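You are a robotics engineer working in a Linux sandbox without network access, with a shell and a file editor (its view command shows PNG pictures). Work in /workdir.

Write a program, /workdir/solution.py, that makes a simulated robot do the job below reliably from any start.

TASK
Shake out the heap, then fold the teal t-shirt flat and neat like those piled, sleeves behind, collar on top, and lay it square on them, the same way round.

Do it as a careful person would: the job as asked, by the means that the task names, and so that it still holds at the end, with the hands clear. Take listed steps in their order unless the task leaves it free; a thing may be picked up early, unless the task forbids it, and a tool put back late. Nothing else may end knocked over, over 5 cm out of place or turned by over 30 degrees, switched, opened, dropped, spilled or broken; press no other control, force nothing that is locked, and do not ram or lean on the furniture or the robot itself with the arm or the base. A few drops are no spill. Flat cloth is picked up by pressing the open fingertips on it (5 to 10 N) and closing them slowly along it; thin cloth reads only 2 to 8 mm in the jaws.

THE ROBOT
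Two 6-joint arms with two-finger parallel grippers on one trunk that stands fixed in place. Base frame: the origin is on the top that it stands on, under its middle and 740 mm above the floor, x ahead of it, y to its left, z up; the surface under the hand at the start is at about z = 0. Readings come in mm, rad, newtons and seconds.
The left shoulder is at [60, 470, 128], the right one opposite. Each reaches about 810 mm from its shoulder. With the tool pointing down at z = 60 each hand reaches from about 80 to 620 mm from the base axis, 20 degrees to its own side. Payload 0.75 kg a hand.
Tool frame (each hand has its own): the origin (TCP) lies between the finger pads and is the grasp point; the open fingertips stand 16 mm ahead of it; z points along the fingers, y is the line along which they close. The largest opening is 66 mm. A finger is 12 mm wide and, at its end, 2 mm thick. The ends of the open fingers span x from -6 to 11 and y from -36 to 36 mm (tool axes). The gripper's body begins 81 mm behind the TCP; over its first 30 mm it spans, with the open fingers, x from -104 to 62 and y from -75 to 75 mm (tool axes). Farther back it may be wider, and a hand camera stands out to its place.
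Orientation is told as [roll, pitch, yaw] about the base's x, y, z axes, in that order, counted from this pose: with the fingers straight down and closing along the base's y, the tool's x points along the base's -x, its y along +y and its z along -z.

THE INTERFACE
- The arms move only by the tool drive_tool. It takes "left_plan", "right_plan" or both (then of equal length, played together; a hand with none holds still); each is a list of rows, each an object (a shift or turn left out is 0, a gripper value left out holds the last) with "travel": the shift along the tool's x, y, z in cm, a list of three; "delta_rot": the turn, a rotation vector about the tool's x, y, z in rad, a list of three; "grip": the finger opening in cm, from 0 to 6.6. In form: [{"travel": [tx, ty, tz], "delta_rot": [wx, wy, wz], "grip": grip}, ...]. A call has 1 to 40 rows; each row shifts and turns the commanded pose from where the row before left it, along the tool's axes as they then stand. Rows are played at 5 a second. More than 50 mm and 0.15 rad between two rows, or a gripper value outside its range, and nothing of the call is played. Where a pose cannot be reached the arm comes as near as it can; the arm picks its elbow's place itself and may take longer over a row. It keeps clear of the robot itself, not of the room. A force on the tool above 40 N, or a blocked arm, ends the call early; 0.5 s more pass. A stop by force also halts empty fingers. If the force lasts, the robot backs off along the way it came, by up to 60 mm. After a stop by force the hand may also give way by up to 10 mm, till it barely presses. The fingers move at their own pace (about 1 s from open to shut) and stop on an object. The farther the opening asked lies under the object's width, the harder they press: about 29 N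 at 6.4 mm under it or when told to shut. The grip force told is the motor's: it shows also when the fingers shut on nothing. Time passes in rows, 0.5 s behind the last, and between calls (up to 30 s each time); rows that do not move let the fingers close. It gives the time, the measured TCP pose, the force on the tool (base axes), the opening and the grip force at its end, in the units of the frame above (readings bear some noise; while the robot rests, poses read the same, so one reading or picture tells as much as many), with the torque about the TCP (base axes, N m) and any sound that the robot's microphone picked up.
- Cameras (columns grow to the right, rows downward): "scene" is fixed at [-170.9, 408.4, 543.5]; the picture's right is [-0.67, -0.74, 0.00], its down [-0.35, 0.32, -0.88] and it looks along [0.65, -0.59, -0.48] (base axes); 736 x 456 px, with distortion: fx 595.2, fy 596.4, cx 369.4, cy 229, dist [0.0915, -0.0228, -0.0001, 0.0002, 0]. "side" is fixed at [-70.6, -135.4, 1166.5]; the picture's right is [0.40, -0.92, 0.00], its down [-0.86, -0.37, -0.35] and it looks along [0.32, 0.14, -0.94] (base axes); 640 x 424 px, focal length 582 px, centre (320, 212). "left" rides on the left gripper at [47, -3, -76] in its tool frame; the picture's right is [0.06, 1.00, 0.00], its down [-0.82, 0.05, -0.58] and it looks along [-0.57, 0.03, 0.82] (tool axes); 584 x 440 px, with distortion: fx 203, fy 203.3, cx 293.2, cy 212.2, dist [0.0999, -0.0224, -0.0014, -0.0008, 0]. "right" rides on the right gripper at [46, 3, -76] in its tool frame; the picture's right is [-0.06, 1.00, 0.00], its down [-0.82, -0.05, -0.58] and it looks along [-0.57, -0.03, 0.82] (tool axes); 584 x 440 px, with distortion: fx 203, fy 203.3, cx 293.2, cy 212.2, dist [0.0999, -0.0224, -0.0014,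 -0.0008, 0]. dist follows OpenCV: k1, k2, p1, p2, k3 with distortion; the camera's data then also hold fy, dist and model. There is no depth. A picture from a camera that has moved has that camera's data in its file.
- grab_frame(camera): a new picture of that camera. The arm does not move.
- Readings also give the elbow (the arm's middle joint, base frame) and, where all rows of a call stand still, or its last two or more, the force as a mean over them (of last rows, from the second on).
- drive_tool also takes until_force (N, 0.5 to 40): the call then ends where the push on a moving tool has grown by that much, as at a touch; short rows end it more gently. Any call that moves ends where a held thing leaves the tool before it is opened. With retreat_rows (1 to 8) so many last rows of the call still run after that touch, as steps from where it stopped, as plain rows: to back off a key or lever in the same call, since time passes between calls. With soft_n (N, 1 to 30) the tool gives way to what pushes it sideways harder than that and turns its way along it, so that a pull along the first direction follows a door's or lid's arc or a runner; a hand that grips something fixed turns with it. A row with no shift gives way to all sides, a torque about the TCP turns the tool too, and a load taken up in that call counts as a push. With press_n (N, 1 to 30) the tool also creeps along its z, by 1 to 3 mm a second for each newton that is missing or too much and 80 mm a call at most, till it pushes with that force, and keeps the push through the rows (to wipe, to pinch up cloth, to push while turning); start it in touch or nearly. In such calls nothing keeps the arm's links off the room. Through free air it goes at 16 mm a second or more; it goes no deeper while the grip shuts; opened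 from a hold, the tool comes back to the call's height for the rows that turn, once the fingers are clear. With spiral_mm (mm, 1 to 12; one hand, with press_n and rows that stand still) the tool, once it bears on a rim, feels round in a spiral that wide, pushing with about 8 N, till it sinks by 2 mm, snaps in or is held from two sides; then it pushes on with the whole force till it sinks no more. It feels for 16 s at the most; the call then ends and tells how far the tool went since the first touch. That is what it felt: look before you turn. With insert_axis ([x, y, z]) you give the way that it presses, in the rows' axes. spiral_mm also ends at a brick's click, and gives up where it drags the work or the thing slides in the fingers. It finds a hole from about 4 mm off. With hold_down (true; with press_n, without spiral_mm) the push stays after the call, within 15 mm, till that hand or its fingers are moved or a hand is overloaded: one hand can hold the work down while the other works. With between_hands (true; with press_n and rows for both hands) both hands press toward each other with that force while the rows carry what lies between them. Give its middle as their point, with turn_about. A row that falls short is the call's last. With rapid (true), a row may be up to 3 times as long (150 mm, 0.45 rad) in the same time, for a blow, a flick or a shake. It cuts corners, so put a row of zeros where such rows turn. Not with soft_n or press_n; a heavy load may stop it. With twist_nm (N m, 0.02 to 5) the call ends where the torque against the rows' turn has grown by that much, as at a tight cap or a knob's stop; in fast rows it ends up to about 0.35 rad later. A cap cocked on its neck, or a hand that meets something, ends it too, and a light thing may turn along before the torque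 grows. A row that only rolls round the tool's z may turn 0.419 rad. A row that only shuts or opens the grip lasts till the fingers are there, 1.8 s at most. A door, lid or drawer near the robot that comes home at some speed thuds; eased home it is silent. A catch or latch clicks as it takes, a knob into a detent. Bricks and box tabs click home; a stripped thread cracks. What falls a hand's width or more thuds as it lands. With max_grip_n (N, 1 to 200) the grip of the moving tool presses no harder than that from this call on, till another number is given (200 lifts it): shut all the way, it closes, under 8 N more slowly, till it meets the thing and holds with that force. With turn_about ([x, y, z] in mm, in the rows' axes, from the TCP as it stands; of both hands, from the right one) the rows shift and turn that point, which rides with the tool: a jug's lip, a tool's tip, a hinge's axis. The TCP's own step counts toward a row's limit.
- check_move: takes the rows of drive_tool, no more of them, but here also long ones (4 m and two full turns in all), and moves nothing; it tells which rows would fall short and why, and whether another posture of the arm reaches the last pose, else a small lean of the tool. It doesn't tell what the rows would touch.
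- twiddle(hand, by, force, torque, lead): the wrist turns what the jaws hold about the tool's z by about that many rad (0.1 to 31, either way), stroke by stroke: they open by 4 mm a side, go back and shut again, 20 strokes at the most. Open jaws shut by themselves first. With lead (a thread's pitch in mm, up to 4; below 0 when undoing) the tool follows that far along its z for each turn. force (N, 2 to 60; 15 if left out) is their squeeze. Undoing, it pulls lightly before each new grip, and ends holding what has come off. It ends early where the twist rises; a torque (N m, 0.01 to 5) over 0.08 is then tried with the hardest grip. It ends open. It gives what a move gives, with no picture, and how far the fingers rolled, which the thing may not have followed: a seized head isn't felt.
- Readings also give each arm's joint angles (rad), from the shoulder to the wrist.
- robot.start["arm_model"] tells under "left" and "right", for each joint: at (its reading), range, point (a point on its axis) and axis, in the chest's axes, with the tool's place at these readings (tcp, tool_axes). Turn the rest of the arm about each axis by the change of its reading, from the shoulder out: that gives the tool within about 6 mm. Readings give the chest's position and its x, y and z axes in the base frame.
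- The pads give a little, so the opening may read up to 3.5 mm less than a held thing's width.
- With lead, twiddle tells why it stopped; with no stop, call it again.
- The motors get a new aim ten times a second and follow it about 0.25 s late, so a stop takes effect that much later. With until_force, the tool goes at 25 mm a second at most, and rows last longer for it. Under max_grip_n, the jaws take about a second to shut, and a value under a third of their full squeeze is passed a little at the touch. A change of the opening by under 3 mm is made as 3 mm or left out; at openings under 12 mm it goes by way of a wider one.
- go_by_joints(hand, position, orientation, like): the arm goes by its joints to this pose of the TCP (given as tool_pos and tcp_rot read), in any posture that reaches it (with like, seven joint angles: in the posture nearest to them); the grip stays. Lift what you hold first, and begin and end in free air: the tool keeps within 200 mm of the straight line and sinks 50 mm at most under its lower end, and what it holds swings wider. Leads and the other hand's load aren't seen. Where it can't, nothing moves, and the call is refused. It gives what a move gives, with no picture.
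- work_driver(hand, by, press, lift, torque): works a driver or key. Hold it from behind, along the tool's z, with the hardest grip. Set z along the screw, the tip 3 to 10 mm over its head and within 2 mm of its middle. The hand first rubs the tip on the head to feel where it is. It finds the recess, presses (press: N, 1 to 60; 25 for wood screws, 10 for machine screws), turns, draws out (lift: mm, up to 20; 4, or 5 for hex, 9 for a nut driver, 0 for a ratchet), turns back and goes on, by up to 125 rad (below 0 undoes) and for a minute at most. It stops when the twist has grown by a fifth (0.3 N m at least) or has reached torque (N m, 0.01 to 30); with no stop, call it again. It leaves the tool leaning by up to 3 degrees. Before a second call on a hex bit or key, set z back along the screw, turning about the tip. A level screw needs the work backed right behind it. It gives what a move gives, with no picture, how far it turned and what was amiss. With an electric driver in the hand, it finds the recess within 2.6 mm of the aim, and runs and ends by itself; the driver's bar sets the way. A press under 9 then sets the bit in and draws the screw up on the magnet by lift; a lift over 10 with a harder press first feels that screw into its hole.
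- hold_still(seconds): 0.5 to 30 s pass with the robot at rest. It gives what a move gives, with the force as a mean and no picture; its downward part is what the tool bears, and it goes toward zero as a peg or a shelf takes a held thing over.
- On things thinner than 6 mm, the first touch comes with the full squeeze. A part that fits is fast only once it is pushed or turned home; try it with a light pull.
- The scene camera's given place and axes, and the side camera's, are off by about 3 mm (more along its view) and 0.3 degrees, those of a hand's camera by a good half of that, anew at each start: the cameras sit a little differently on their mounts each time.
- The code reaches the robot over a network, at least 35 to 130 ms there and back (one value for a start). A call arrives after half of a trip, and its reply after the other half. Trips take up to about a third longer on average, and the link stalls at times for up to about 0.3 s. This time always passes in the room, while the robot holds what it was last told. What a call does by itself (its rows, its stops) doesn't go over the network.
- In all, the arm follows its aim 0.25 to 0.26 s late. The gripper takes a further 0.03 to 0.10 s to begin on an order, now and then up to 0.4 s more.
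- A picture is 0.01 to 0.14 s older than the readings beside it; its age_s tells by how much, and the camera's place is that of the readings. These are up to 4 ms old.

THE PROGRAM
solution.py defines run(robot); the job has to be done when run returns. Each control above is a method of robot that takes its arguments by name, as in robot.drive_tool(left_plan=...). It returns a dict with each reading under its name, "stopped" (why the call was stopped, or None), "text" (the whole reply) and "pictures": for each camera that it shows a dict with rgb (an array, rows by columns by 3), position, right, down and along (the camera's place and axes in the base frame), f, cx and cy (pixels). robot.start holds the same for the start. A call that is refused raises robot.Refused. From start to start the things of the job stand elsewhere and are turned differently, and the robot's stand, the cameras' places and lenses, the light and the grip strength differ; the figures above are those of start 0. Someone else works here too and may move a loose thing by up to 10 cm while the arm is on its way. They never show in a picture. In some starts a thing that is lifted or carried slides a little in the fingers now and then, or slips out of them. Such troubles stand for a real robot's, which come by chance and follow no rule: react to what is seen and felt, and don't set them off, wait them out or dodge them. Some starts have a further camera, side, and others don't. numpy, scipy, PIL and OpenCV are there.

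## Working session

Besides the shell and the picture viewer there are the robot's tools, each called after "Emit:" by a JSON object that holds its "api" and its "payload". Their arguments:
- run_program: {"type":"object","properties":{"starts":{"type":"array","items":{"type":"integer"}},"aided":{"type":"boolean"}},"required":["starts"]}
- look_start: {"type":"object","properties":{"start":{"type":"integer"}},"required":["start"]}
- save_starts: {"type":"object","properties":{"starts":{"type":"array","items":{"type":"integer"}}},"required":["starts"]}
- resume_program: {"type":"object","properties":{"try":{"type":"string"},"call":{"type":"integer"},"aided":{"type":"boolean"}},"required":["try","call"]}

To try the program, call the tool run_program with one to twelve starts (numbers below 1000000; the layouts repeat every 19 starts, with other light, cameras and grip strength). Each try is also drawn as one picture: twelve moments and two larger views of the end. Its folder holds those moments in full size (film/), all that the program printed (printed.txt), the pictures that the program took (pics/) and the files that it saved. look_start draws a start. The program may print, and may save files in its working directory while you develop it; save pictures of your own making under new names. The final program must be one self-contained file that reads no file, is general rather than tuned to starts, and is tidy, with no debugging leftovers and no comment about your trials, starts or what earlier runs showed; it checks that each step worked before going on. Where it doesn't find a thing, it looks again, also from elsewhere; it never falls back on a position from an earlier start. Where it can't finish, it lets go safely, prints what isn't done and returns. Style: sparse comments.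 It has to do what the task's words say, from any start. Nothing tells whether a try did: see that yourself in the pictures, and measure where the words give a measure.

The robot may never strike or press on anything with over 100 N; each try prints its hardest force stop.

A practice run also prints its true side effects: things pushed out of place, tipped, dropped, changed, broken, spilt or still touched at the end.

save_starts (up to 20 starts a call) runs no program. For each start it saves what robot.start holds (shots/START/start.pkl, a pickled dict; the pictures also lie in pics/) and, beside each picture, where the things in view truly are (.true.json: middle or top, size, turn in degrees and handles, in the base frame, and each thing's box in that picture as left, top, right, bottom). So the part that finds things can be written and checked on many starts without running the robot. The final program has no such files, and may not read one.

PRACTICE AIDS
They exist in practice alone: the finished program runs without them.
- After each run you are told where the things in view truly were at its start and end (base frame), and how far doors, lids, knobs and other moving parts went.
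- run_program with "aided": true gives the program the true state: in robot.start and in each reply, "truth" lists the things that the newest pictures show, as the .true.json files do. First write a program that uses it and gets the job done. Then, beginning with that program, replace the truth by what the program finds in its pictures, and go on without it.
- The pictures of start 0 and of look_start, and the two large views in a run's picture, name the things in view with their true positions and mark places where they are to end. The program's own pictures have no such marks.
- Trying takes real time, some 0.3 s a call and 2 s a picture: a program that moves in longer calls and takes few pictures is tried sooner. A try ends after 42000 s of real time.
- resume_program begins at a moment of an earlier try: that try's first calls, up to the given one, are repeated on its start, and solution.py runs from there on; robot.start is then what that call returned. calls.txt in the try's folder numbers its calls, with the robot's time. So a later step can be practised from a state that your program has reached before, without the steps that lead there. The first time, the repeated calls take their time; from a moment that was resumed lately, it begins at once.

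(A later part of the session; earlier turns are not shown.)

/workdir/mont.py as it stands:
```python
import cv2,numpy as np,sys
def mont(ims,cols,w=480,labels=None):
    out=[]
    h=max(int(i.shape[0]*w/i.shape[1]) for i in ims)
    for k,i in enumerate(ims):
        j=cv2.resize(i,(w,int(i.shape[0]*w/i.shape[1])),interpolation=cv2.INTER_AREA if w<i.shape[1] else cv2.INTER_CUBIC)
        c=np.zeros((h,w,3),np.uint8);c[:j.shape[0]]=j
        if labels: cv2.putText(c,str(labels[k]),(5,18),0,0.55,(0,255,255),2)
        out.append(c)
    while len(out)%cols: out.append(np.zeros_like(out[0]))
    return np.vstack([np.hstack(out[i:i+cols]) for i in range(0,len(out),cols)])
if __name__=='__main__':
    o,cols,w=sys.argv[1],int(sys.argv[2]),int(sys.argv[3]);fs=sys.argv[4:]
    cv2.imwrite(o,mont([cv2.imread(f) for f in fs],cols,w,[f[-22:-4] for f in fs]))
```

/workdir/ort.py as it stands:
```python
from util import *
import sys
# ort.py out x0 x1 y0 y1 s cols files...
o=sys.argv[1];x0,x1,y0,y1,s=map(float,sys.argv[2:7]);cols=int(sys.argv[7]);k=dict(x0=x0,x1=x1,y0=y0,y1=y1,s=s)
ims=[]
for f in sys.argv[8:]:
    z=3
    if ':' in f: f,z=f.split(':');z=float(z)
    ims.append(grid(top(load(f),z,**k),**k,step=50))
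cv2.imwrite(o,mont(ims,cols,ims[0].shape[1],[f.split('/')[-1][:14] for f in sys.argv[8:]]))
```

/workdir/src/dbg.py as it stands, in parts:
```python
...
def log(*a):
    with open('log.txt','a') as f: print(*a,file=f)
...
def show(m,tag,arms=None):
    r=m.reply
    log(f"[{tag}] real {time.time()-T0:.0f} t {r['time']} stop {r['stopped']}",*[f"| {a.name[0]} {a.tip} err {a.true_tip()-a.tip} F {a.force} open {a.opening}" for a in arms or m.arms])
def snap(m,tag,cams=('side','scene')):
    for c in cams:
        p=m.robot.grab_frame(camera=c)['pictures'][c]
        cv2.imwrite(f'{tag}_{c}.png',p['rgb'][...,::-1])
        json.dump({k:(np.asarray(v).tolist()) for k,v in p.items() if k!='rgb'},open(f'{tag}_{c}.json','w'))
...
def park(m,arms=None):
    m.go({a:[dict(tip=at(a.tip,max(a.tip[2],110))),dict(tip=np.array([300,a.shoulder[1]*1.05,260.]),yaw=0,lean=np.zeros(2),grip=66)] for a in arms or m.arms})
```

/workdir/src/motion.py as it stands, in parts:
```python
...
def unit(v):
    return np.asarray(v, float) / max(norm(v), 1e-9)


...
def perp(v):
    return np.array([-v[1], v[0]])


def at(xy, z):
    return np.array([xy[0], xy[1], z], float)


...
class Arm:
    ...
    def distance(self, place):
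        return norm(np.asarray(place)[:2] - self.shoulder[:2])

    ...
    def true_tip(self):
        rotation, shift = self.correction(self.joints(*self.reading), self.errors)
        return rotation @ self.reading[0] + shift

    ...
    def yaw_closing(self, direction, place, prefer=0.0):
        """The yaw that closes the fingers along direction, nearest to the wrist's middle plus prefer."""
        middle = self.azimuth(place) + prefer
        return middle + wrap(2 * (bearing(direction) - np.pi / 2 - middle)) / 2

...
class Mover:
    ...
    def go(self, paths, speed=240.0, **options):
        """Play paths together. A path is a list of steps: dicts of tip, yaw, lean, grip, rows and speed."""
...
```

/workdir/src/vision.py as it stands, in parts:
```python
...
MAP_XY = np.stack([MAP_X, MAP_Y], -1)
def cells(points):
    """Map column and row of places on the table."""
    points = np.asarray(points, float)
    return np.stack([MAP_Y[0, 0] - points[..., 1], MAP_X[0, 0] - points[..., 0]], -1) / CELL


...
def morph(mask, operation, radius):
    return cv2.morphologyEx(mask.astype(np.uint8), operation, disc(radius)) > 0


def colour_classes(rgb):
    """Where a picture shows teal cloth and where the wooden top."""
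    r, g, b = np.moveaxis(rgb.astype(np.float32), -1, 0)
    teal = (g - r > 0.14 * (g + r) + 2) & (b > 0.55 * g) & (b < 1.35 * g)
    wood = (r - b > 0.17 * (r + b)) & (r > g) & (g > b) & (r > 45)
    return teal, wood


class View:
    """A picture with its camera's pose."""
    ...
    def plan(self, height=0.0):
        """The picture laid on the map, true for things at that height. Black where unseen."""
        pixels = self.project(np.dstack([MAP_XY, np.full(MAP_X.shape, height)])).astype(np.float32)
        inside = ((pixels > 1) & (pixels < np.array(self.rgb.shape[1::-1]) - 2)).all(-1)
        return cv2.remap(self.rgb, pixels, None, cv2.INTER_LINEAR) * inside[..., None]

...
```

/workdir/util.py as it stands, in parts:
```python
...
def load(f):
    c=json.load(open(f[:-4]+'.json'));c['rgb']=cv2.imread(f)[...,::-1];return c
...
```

View /workdir/v/a.png

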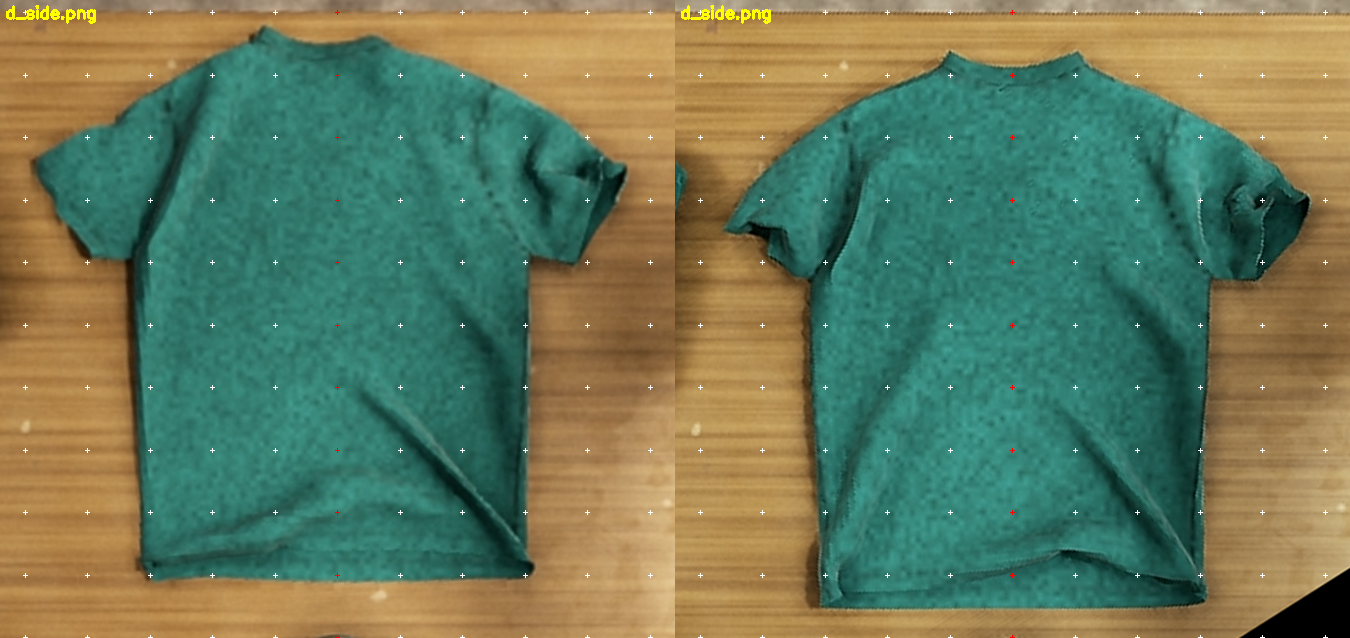

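```bash
cd /workdir; cat >> src/dbg.py <<'E'
def cal11(m):
    L,R=m.arms
    L.errors=np.array([0.00777, -0.00249, -0.00383, -0.02264, 0.03371, 0.01798, 7.73003, 2.19137, -0.85221]);L.mount=np.array([0.00047, 0.00033, -0.00017, 2.90758, -0.48898, -1.254])
    R.errors=np.array([0.0011, -0.0011, 0.00068, -0.00435, -0.00726, 0.0227, 0.29249, 2.11813, 0.44577]);R.mount=np.array([-0.00243, -0.00109, -0.00092, 0.99259, 0.93897, 1.07086])
def pinch2(m,spec,tag=None,rows=1,base=0):
    m.go({a:[dict(tip=at(p,90),yaw=a.yaw_closing(d,p),lean=np.array(l,float),grip=g),dict(tip=at(p,base+30),speed=150)] for a,(p,d,l,g) in spec.items()});show(m,'hover',list(spec))
    for a in spec:
        e=a.true_tip()-a.tip;e[2]=0
        a.command=(a.command[0]+e,a.command[1])
    m.go({a:[dict(tip=at(p,base+3-np.clip(12*(a.distance(p)/550)**2,5,15)),speed=80)] for a,(p,d,l,g) in spec.items()});show(m,'pressed',list(spec))
    if tag: snap(m,tag+'0',[a.name for a in spec])
    m.go({a:[dict(grip=0,rows=rows)] for a in spec});show(m,'shut',list(spec))
def fold1(m,a,p,q,tag,h,zend=14,sweep=30,g=45,l0=.0,l1=.5,rows=1):
    p,q=np.array(p,float),np.array(q,float);u=unit(q-p)
    pinch2(m,{a:(p,u,u*l0,g)},tag,rows)
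    m.go({a:[dict(tip=at(p+(q-p)*(1-np.cos(t))/2,zend*t/np.pi+h*np.sin(t)**.8+4),lean=u*(l0+(-l1-l0)*t/np.pi)) for t in np.linspace(0,np.pi-1e-6,7)[1:]]},speed=160);show(m,'over',[a]);snap(m,tag+'1',['scene',a.name])
    m.go({a:[dict(grip=25),dict(tip=at(q+u*sweep,zend+6),speed=100),dict(tip=at(q+u*sweep,100))]})
E
cat > src/e6.py <<'E'

def run(robot):
    m=Mover(robot);L,R=m.arms;cal11(m)
    fold1(m,L,(112,152),(112,28),'a',45);fold1(m,R,(420,-222),(420,58),'b',95);park(m);snap(m,'c',['side'])
    fold1(m,R,(112,-150),(112,-26),'d',45);park(m,[R]);snap(m,'e',['side'])
    fold1(m,L,(425,232),(425,-42),'f',95,zend=20);park(m);snap(m,'g')
E
cat src/motion.py src/vision.py src/dbg.py src/e6.py > solution.py
```

```text
(no output)
```

Emit:
{"api": "resume_program", "payload": {"try": "007_start11", "call": 48}}

```text
start 11: the program ran to its end; ended at 137 s after 39 calls; force stops 0; side effects: none; picture: runs/008_start11/film.png
truly, at the start (base frame, mm): teal t-shirt middle [275.0, 33.0, 32.0], its own corners (two of the hem, then the upper outer ends) [[353.0, 46.0, 1.0], [282.0, 30.0, 1.0], [216.0, 127.0, 1.0], [337.0, -38.0, 1.0]], the middle of its top edge [189.0, 48.0, 5.0], 20% lying open; folded teal t-shirt middle [368.0, 384.0, 31.0], turned 110.0 degrees; folded teal t-shirt middle [370.0, 380.0, 10.0], turned 108.0 degrees
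truly, at the end (base frame, mm): teal t-shirt middle [315.0, 27.0, 7.0], its own corners (two of the hem, then the upper outer ends) [[94.0, -54.0, 5.0], [101.0, 22.0, 12.0], [376.0, 212.0, 9.0], [407.0, 72.0, 8.0]], the middle of its top edge [516.0, 6.0, 2.0], 59% lying open; folded teal t-shirt middle [368.0, 384.0, 31.0], turned 110.0 degrees; folded teal t-shirt middle [370.0, 380.0, 10.0], turned 108.0 degrees
```

```bash
cd /workdir; cat runs/008_start11/log.txt | cut -c1-200; python3 ort.py v/b.png 50 560 -270 270 0.85 3 runs/008_start11/{c,e,g}_side.png; python3 mont.py v/c.png 6 318 runs/008_start11/{a0_left,a1_left,a1_scene,b0_right,b1_right,b1_scene,d0_right,d1_right,d1_scene,f0_left,f1_scene,g_scene}.png; python3 -c "
import cv2,numpy as np
a=cv2.imread('v/b.png');b=cv2.imread('v/c.png');w=min(a.shape[1],b.shape[1]);cv2.imwrite('v/a.png',np.vstack([a[:,:w],b[:,:w]]))"
```

```text
[hover] real 369 t 85.3 stop None | l [112. 152.  30.] err [7.8 0.2 2.7] F [ 0.2 -2.5  4.5] open 44.3
[pressed] real 372 t 86.3 stop None | l [112. 152.  -2.] err [ 1.2 -1.2  4.1] F [ 0.8 -1.7 13.5] open 44.0
[shut] real 382 t 87.8 stop None | l [112. 152.  -2.] err [ 1.3 -3.3  4. ] F [ 1.  -2.9 10.5] open 2.8
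[over] real 395 t 89.8 stop None | l [112.  28.  18.] err [-0.5  2.6 -4.4] F [-1.5 18.4 -0.5] open 2.5
[hover] real 412 t 94.5 stop None | r [ 420. -222.   30.] err [ 5.2 -1.3  7.2] F [1.9 1.3 4.7] open 45.0
[pressed] real 419 t 95.7 stop None | r [ 420.  -222.    -4.6] err [ 2.1 -1.3  8.8] F [ 3.8  2.1 10.1] open 45.0
[shut] real 431 t 97.2 stop None | r [ 420.  -222.    -4.6] err [1.2 4.5 8.7] F [0.8 2.1 8.4] open 2.8
[over] real 459 t 101.0 stop None | r [420.  58.  18.] err [ 0.8 -4.1 -2.2] F [ -7.2 -12.    3. ] open 2.8
[hover] real 484 t 110.5 stop None | r [ 112. -150.   30.] err [-0.8  0.1  3.3] F [0.7 1.6 4.8] open 44.0
[pressed] real 485 t 111.5 stop None | r [ 112. -150.   -2.] err [-1.2 -0.1  4.3] F [-0.3  2.3  5.2] open 44.0
[shut] real 486 t 112.8 stop None | r [ 112. -150.   -2.] err [-0.4 -0.2  3.2] F [-0.8 -0.6  3.4] open 0.0
[over] real 489 t 114.8 stop None | r [112. -26.  18.] err [ 3.3 -4.8 -1.6] F [ -2.1 -19.2   0. ] open 0.0
[hover] real 510 t 123.8 stop None | l [425. 232.  30.] err [-2.7  0.6  3.1] F [ 1.3 -0.2  4.2] open 45.0
[pressed] real 512 t 125.0 stop None | l [425.  232.   -4.5] err [-0.4 -0.5  5.8] F [ 1.6 -1.5 10.8] open 44.6
[shut] real 514 t 126.5 stop None | l [425.  232.   -4.5] err [-0.3 -2.   5.5] F [-2.3 -0.1  7.4] open 0.0
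[over] real 517 t 130.1 stop None | l [425. -42.  24.] err [0.1 4.5 0.2] F [ 0.9 -0.9  3.1] open 0.0
```

View /workdir/v/a.png

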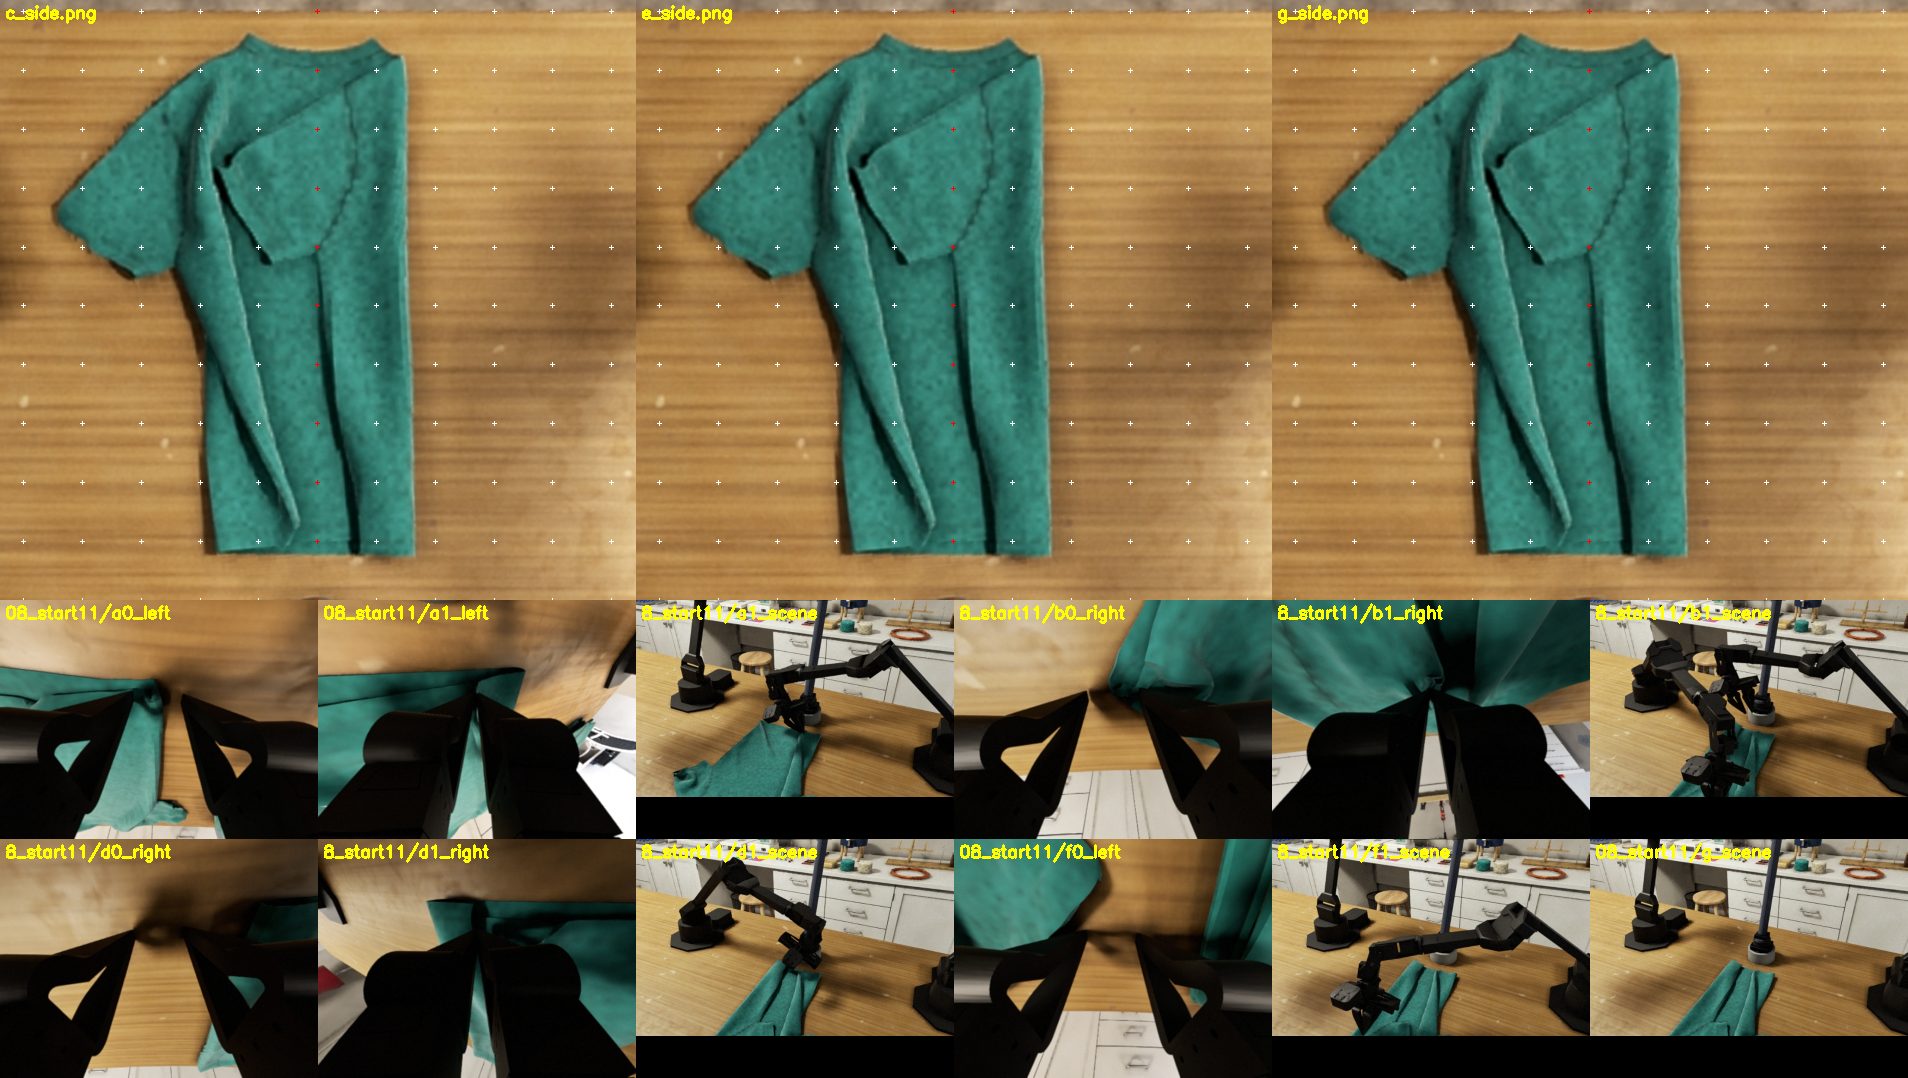

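```bash
cd /workdir; cat >> src/dbg.py <<'E'
def mask_of(m,tag,near=(300,0)):
    snap(m,tag,['side']);c=json.load(open(tag+'_side.json'));c['rgb']=cv2.imread(tag+'_side.png')[...,::-1]
    t=ndimage.binary_fill_holes(morph(colour_classes(View(c).plan(3))[0],cv2.MORPH_OPEN,2))
    lab,n=ndimage.label(t);u,v=cells(near).astype(int)
    return MAP_XY[lab==lab[v,u]]
def extreme(P,d,w=3):
    s=P@unit(d);return P[s>s.max()-w].mean(0)
E
cat > src/e7.py <<'E'

def run(robot):
    m=Mover(robot);L,R=m.arms;cal11(m)
    P=mask_of(m,'s');ax=unit([434,14]);n=perp(ax);o=np.array([96,0.])
    for a,s in((L,1),(R,-1)):
        tip=extreme(P,n*s);v=(tip-o)@n*s;p=tip-n*s*8;q=p-n*s*(2*(v-8-90)-4);log(tip,v,p,q)
        fold1(m,a,p,q,'a'+a.name[0],95,zend=14);park(m,[a]);P=mask_of(m,'b'+a.name[0])
    s=(P-o)@ax;lo,hi=s.min(),s.max();mid=P[s<lo+30].mean(0);v=(mid-o)@n;top=(P[(s>hi-90)&(s<hi-40)].mean(0)-o)@n
    log(lo,hi,v,top)
    fold1(m,R,o+ax*(lo+4)+n*v,o+ax*(hi-30)+n*top,'c',140,zend=22,l1=-.2);park(m);snap(m,'d')
E
cat src/motion.py src/vision.py src/dbg.py src/e7.py > solution.py
cat > stack.py <<'E'
import cv2,numpy as np,sys
ims=[cv2.imread(f) for f in sys.argv[2:]];w=max(i.shape[1] for i in ims)
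cv2.imwrite(sys.argv[1],np.vstack([np.pad(i,((0,0),(0,w-i.shape[1]),(0,0))) for i in ims]))
E
```

```text
(no output)
```

Emit:
{"api": "resume_program", "payload": {"try": "007_start11", "call": 48}}

```text
start 11: the program ran to its end; ended at 132 s after 32 calls; force stops 0; side effects: none; picture: runs/009_start11/film.png
truly, at the start (base frame, mm): teal t-shirt middle [275.0, 33.0, 32.0], its own corners (two of the hem, then the upper outer ends) [[353.0, 46.0, 1.0], [282.0, 30.0, 1.0], [216.0, 127.0, 1.0], [337.0, -38.0, 1.0]], the middle of its top edge [189.0, 48.0, 5.0], 20% lying open; folded teal t-shirt middle [368.0, 384.0, 31.0], turned 110.0 degrees; folded teal t-shirt middle [370.0, 380.0, 10.0], turned 108.0 degrees
truly, at the end (base frame, mm): teal t-shirt middle [325.0, 6.0, 8.0], its own corners (two of the hem, then the upper outer ends) [[94.0, -76.0, 5.0], [136.0, 145.0, 13.0], [429.0, -48.0, 13.0], [407.0, 69.0, 15.0]], the middle of its top edge [521.0, 4.0, 2.0], 54% lying open; folded teal t-shirt middle [368.0, 384.0, 31.0], turned 110.0 degrees; folded teal t-shirt middle [370.0, 380.0, 10.0], turned 108.0 degrees
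```

```bash
cd /workdir; cat runs/009_start11/log.txt | cut -c1-200; python3 ort.py v/b.png 50 560 -220 220 0.9 3 runs/009_start11/{bl,br,d}_side.png; python3 mont.py v/c.png 4 366 runs/009_start11/{c0_right,c1_right,c1_scene,d_scene}.png; python3 stack.py v/a.png v/b.png v/c.png; tail -4 runs/009_start11/calls.txt
```

```text
[425.3 238.5] 227.8052593745165 [425.5 230.5] [433.8 -24.9]
[hover] real 4 t 84.9 stop None | l [425.5 230.5  30. ] err [ 4.4 -0.6  4.7] F [ 1.2 -1.9  4.3] open 45.3
[pressed] real 8 t 86.1 stop None | l [425.5 230.5  -4.6] err [2.1 1.  8.2] F [ 3.  -2.2 11.8] open 45.3
[shut] real 21 t 87.6 stop None | l [425.5 230.5  -4.6] err [ 1.3 -4.7  8. ] F [ 7.6 -6.3 12.1] open 2.5
[over] real 49 t 91.2 stop None | l [433.8 -24.9  18. ] err [ 1.3  5.  -2.6] F [-11.2  19.5   1.1] open 2.2
[ 422.7 -226.7] 237.0809819605782 [ 422.4 -218.7] [413.6  55.3]
[hover] real 69 t 100.2 stop None | r [ 422.4 -218.7   30. ] err [ 5.7 -0.7  7.7] F [2.1 1.8 5. ] open 44.3
[pressed] real 73 t 101.4 stop None | r [ 422.4 -218.7   -4.7] err [ 2.3 -0.5  8.7] F [ 3.4  2.2 10.8] open 44.3
[shut] real 84 t 102.9 stop None | r [ 422.4 -218.7   -4.7] err [-0.2  4.   8.6] F [2.7 2.5 9.7] open 3.4
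[over] real 111 t 106.5 stop None | r [413.6  55.3  18. ] err [-0.4 -7.1 -1. ] F [ -6.8 -12.5   1.8] open 3.1
-4.8361941016437076 437.57884231672267 -31.75759873892542 -6.691401316671887
[hover] real 148 t 117.3 stop None | r [ 96.2 -31.8  30. ] err [-0.4 -0.9  2.8] F [-0.9  2.4  4.2] open 45.0
[pressed] real 152 t 118.5 stop None | r [ 96.2 -31.8  -4.7] err [-0.2 -0.4  9.4] F [0.8 2.1 5.3] open 45.0
[shut] real 164 t 120.0 stop None | r [ 96.2 -31.8  -4.7] err [-0.4 -0.4  8.7] F [-0.5  0.7  4.7] open 0.0
[over] real 176 t 124.8 stop None | r [503.6   6.5  26. ] err [-2.3 -3.8  9. ] F [-7.4 -7.8  2.1] open 0.0
77 127.5 s drive_tool
78 132.1 s drive_tool
79 132.2 s grab_frame
80 132.3 s grab_frame
```

View /workdir/v/a.png

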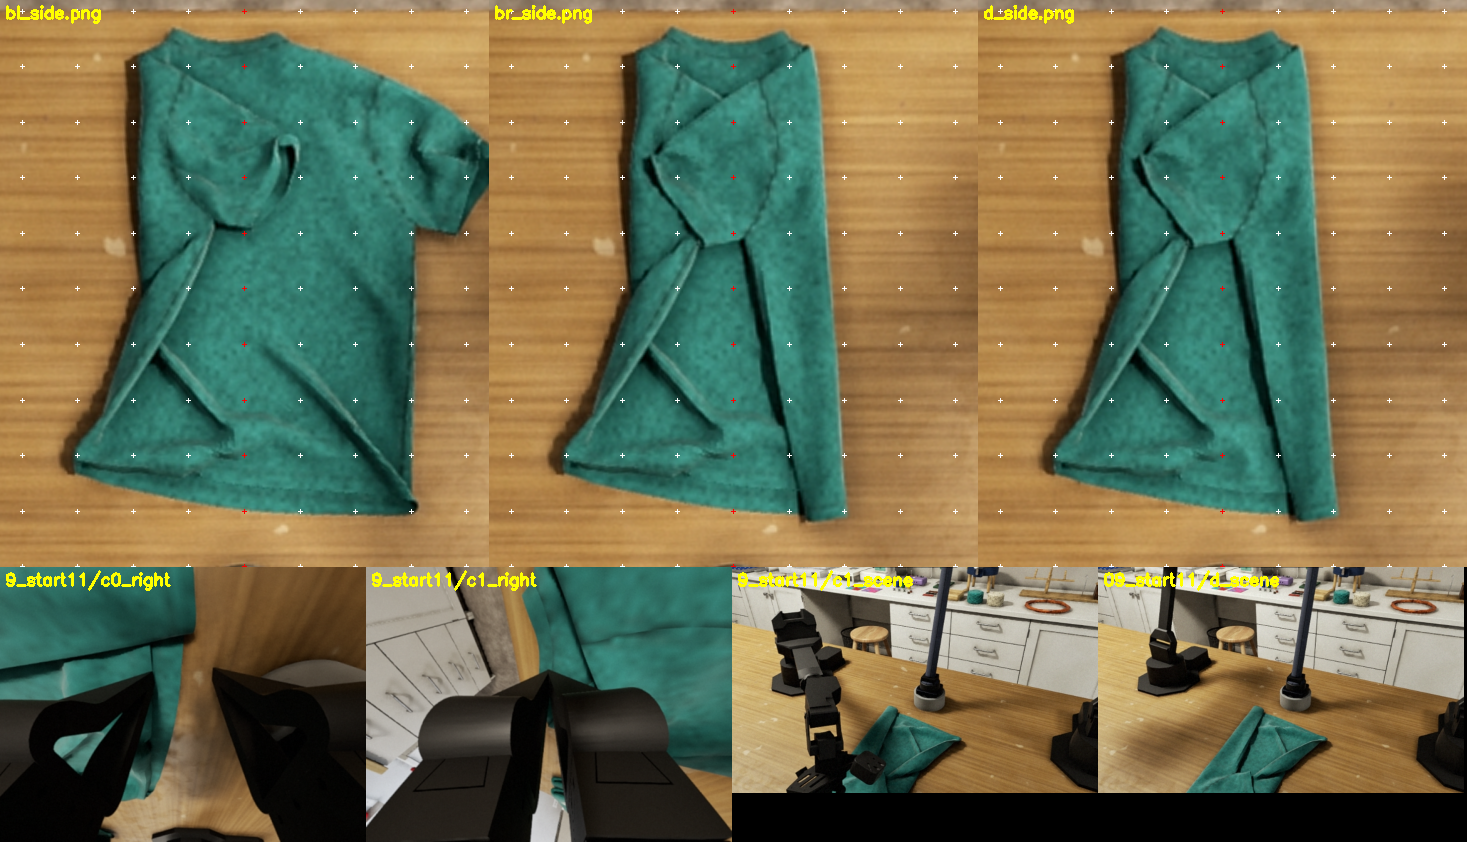

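```bash
cd /workdir; ls; ls src runs; cat src/motion.py
```

```text
mont.py
ort.py
pics
reg.py
reg2.py
reg3.py
runs
shots
solution.py
src
stack.py
start0
util.py
v
runs:
003_start4
004_start10
004_start29
005_start29
006_start10
006_start14
006_start4
006_start8
007_start11
007_start14
007_start29
008_start11
009_start11

src:
dbg.py
e2.py
e3.py
e4.py
e5.py
e6.py
e7.py
motion.py
vision.py
import cv2
import numpy as np
from scipy import ndimage
from scipy.optimize import least_squares
from scipy.spatial.transform import Rotation as Rot

FINGERS_DOWN = np.diag([-1.0, 1.0, -1.0])
TIP = 16.0
OPEN = 66.0
UPRIGHT = np.zeros(2)


def norm(v):
    return float(np.linalg.norm(v))


def unit(v):
    return np.asarray(v, float) / max(norm(v), 1e-9)


def heading(angle):
    return np.array([np.cos(angle), np.sin(angle)])


def bearing(v):
    return float(np.arctan2(v[1], v[0]))


def wrap(angle):
    return (angle + np.pi) % (2 * np.pi) - np.pi


def perp(v):
    return np.array([-v[1], v[0]])


def at(xy, z):
    return np.array([xy[0], xy[1], z], float)


def turn(vector):
    return cv2.Rodrigues(np.asarray(vector, float))[0]


def turn_between(a, b):
    return Rot.from_matrix(a.T @ b).as_rotvec()


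def tool_axes(yaw, lean):
    """Fingers down, turned by yaw, then swung toward the level vector lean by its length."""
    return turn([lean[1], -lean[0], 0.0]) @ turn([0.0, 0.0, yaw]) @ FINGERS_DOWN


class Arm:
    """One arm's geometry, calibration and aim. Places are those of the fingertips."""

    def __init__(self, name, start):
        self.name = name
        model = start["arm_model"][name]
        points = np.array(model["point"])
        self.shoulder = points[1] + start["chest position"]
        self.side = np.sign(self.shoulder[1])
        self.upper = norm(points[3] - points[1])
        self.fore = norm(points[5] - points[3])
        self.hand = norm(model["tcp"] - points[5]) + TIP
        self.errors = np.zeros(9)
        self.mount = np.zeros(6)
        self.note(start)
        self.command = self.reading
        self.adopt(*self.reading)
        self.grip = self.opening if self.opening > 15 else 0.0

    def note(self, reply):
        axes = Rot.from_euler("xyz", reply[self.name + "_tcp_rot"]).as_matrix() @ FINGERS_DOWN
        self.reading = (reply[self.name + "_tool_pos"] + TIP * axes[:, 2], axes)
        self.opening = reply[self.name + "_opening"]
        self.force = np.array(reply[self.name + "_wrist_force"])

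    def adopt(self, tip, axes):
        self.tip = tip
        self.lean = unit(axes[:2, 2]) * np.arccos(np.clip(-axes[2, 2], -1, 1))
        rest = tool_axes(0.0, self.lean).T @ axes
        middle = self.azimuth(tip)
        self.yaw = middle + wrap(np.arctan2(rest[0, 1], rest[0, 0]) - middle)

    def azimuth(self, place):
        return bearing(np.asarray(place)[:2] - self.shoulder[:2])

    def distance(self, place):
        return norm(np.asarray(place)[:2] - self.shoulder[:2])

    def elbow_and_wrist(self, tip, axes):
        d = tip - self.hand * axes[:, 2] - self.shoulder
        span = norm(d)
        bend = np.arccos(np.clip((self.upper**2 + span**2 - self.fore**2) / (2 * self.upper * span), -1, 1))
        rise = np.arctan2(norm(d[:2]), d[2]) - bend
        return self.shoulder + at(unit(d[:2]) * np.sin(rise), np.cos(rise)) * self.upper, self.shoulder + d

    def joints(self, tip, axes):
        elbow, wrist = self.elbow_and_wrist(tip, axes)
        across, along = at(perp(heading(self.azimuth(wrist))), 0.0), unit(wrist - elbow)
        return [(np.array([0.0, 0.0, 1.0]), self.shoulder), (across, self.shoulder), (across, elbow),
                (along, wrist), (unit(np.cross(along, axes[:, 2])), wrist), (axes[:, 2], wrist)]

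    def correction(self, joints, errors):
        """The rigid motion from where the hand is read to where it truly is."""
        rotation, shift = np.eye(3), errors[6:9].copy()
        for (axis, point), error in zip(joints, errors):
            step = turn(axis * error)
            shift += rotation @ (point - step @ point)
            rotation = rotation @ step
        return rotation, shift

    def true_tip(self):
        rotation, shift = self.correction(self.joints(*self.reading), self.errors)
        return rotation @ self.reading[0] + shift

    def strain(self, tip, axes):
        """Above zero where the pose is out of comfortable reach."""
        elbow, wrist = self.elbow_and_wrist(tip, axes)
        span = norm(wrist - self.shoulder)
        bend = np.arccos(np.clip(unit(wrist - elbow) @ axes[:, 2], -1, 1))
        return max((span - (self.upper + self.fore - 22)) / 100, bend - 2.05)

    def extra_lean(self, tip, yaw, lean):
        """The least further lean away from the shoulder that brings tip into reach."""
        out = heading(self.azimuth(tip))
        if self.strain(tip, tool_axes(yaw, lean)) <= 0:
            return 0 * out
        low, high = 0.0, 2.0
        for _ in range(10):
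            mid = (low + high) / 2
            low, high = (mid, high) if self.strain(tip, tool_axes(yaw, lean + mid * out)) > 0 else (low, mid)
        return high * out

    def command_for(self, tip, yaw, lean):
        axes = tool_axes(yaw, lean + self.extra_lean(tip, yaw, lean))
        rotation, shift = self.correction(self.joints(tip, axes), self.errors)
        return rotation.T @ (tip - shift), rotation.T @ axes

    def yaw_closing(self, direction, place, prefer=0.0):
        """The yaw that closes the fingers along direction, nearest to the wrist's middle plus prefer."""
        middle = self.azimuth(place) + prefer
        return middle + wrap(2 * (bearing(direction) - np.pi / 2 - middle)) / 2

    def leg(self, step, count):
        """Rows from the present aim to that of step, and the state after them."""
        tip, yaw = np.asarray(step.get("tip", self.tip), float), step.get("yaw", self.yaw)
        lean, grip = np.asarray(step.get("lean", self.lean), float), step.get("grip", self.grip)
        last_tip, last_axes = self.command
        first_tip, first_axes = self.command_for(self.tip, self.yaw, self.lean)
        lag, twist = last_tip - first_tip, turn_between(first_axes, last_axes)
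        rows = []
        for t in np.arange(1, count + 1) / count:
            place, axes = self.command_for(self.tip + t * (tip - self.tip), self.yaw + t * (yaw - self.yaw),
                                           self.lean + t * (lean - self.lean))
            place, axes = place + (1 - t) * lag, axes @ turn((1 - t) * twist)
            travel = place - last_tip - TIP * (axes[:, 2] - last_axes[:, 2])
            rows.append({"travel": (last_axes.T @ travel / 10).tolist(),
                         "delta_rot": turn_between(last_axes, axes).tolist(),
                         "grip": float(np.clip(self.grip + t * (grip - self.grip), 0, OPEN)) / 10})
            last_tip, last_axes = place, axes
        return rows, (tip, yaw, lean, grip, (last_tip, last_axes))


class Mover:
    def __init__(self, robot):
        self.robot = robot
        self.arms = (Arm("left", robot.start), Arm("right", robot.start))
        self.reply = robot.start

    def go(self, paths, speed=240.0, **options):
        """Play paths together. A path is a list of steps: dicts of tip, yaw, lean, grip, rows and speed."""
        most_travel, most_turn = (148.0, 0.44) if options.get("rapid") else (49.5, 0.148)
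        plans = {arm: [] for arm in paths}
        for k in range(max(map(len, paths.values()))):
            steps = {arm: path[k] if k < len(path) else {} for arm, path in paths.items()}
            count = 1
            for arm, step in steps.items():
                way = norm(step.get("tip", arm.tip) - arm.tip)
                count = max(count, step.get("rows", 1), int(np.ceil(5 * way / step.get("speed", speed))))
            while True:
                legs = {arm: arm.leg(step, count) for arm, step in steps.items()}
                excess = max(max(norm(row["delta_rot"]) / most_turn, 10 * norm(row["travel"]) / most_travel)
                             for rows, _ in legs.values() for row in rows)
                if excess <= 1 or count > 120:
                    break
                count = max(count + 1, int(count * min(excess, 3)))
            for arm, (rows, state) in legs.items():
                plans[arm] += rows
                arm.tip, arm.yaw, arm.lean, arm.grip, arm.command = state
        total = max(map(len, plans.values()))
        size = int(np.ceil(total / np.ceil(total / 40)))
        for first in range(0, total, size):
            self.reply = self.robot.drive_tool(
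                **{arm.name + "_plan": rows[first:first + size] for arm, rows in plans.items()}, **options)
            for arm in self.arms:
                arm.note(self.reply)
            if self.reply["stopped"]:
                for arm in paths:
                    arm.command = arm.reading
                    arm.adopt(arm.true_tip(), arm.reading[1])
                return False
        return True
```

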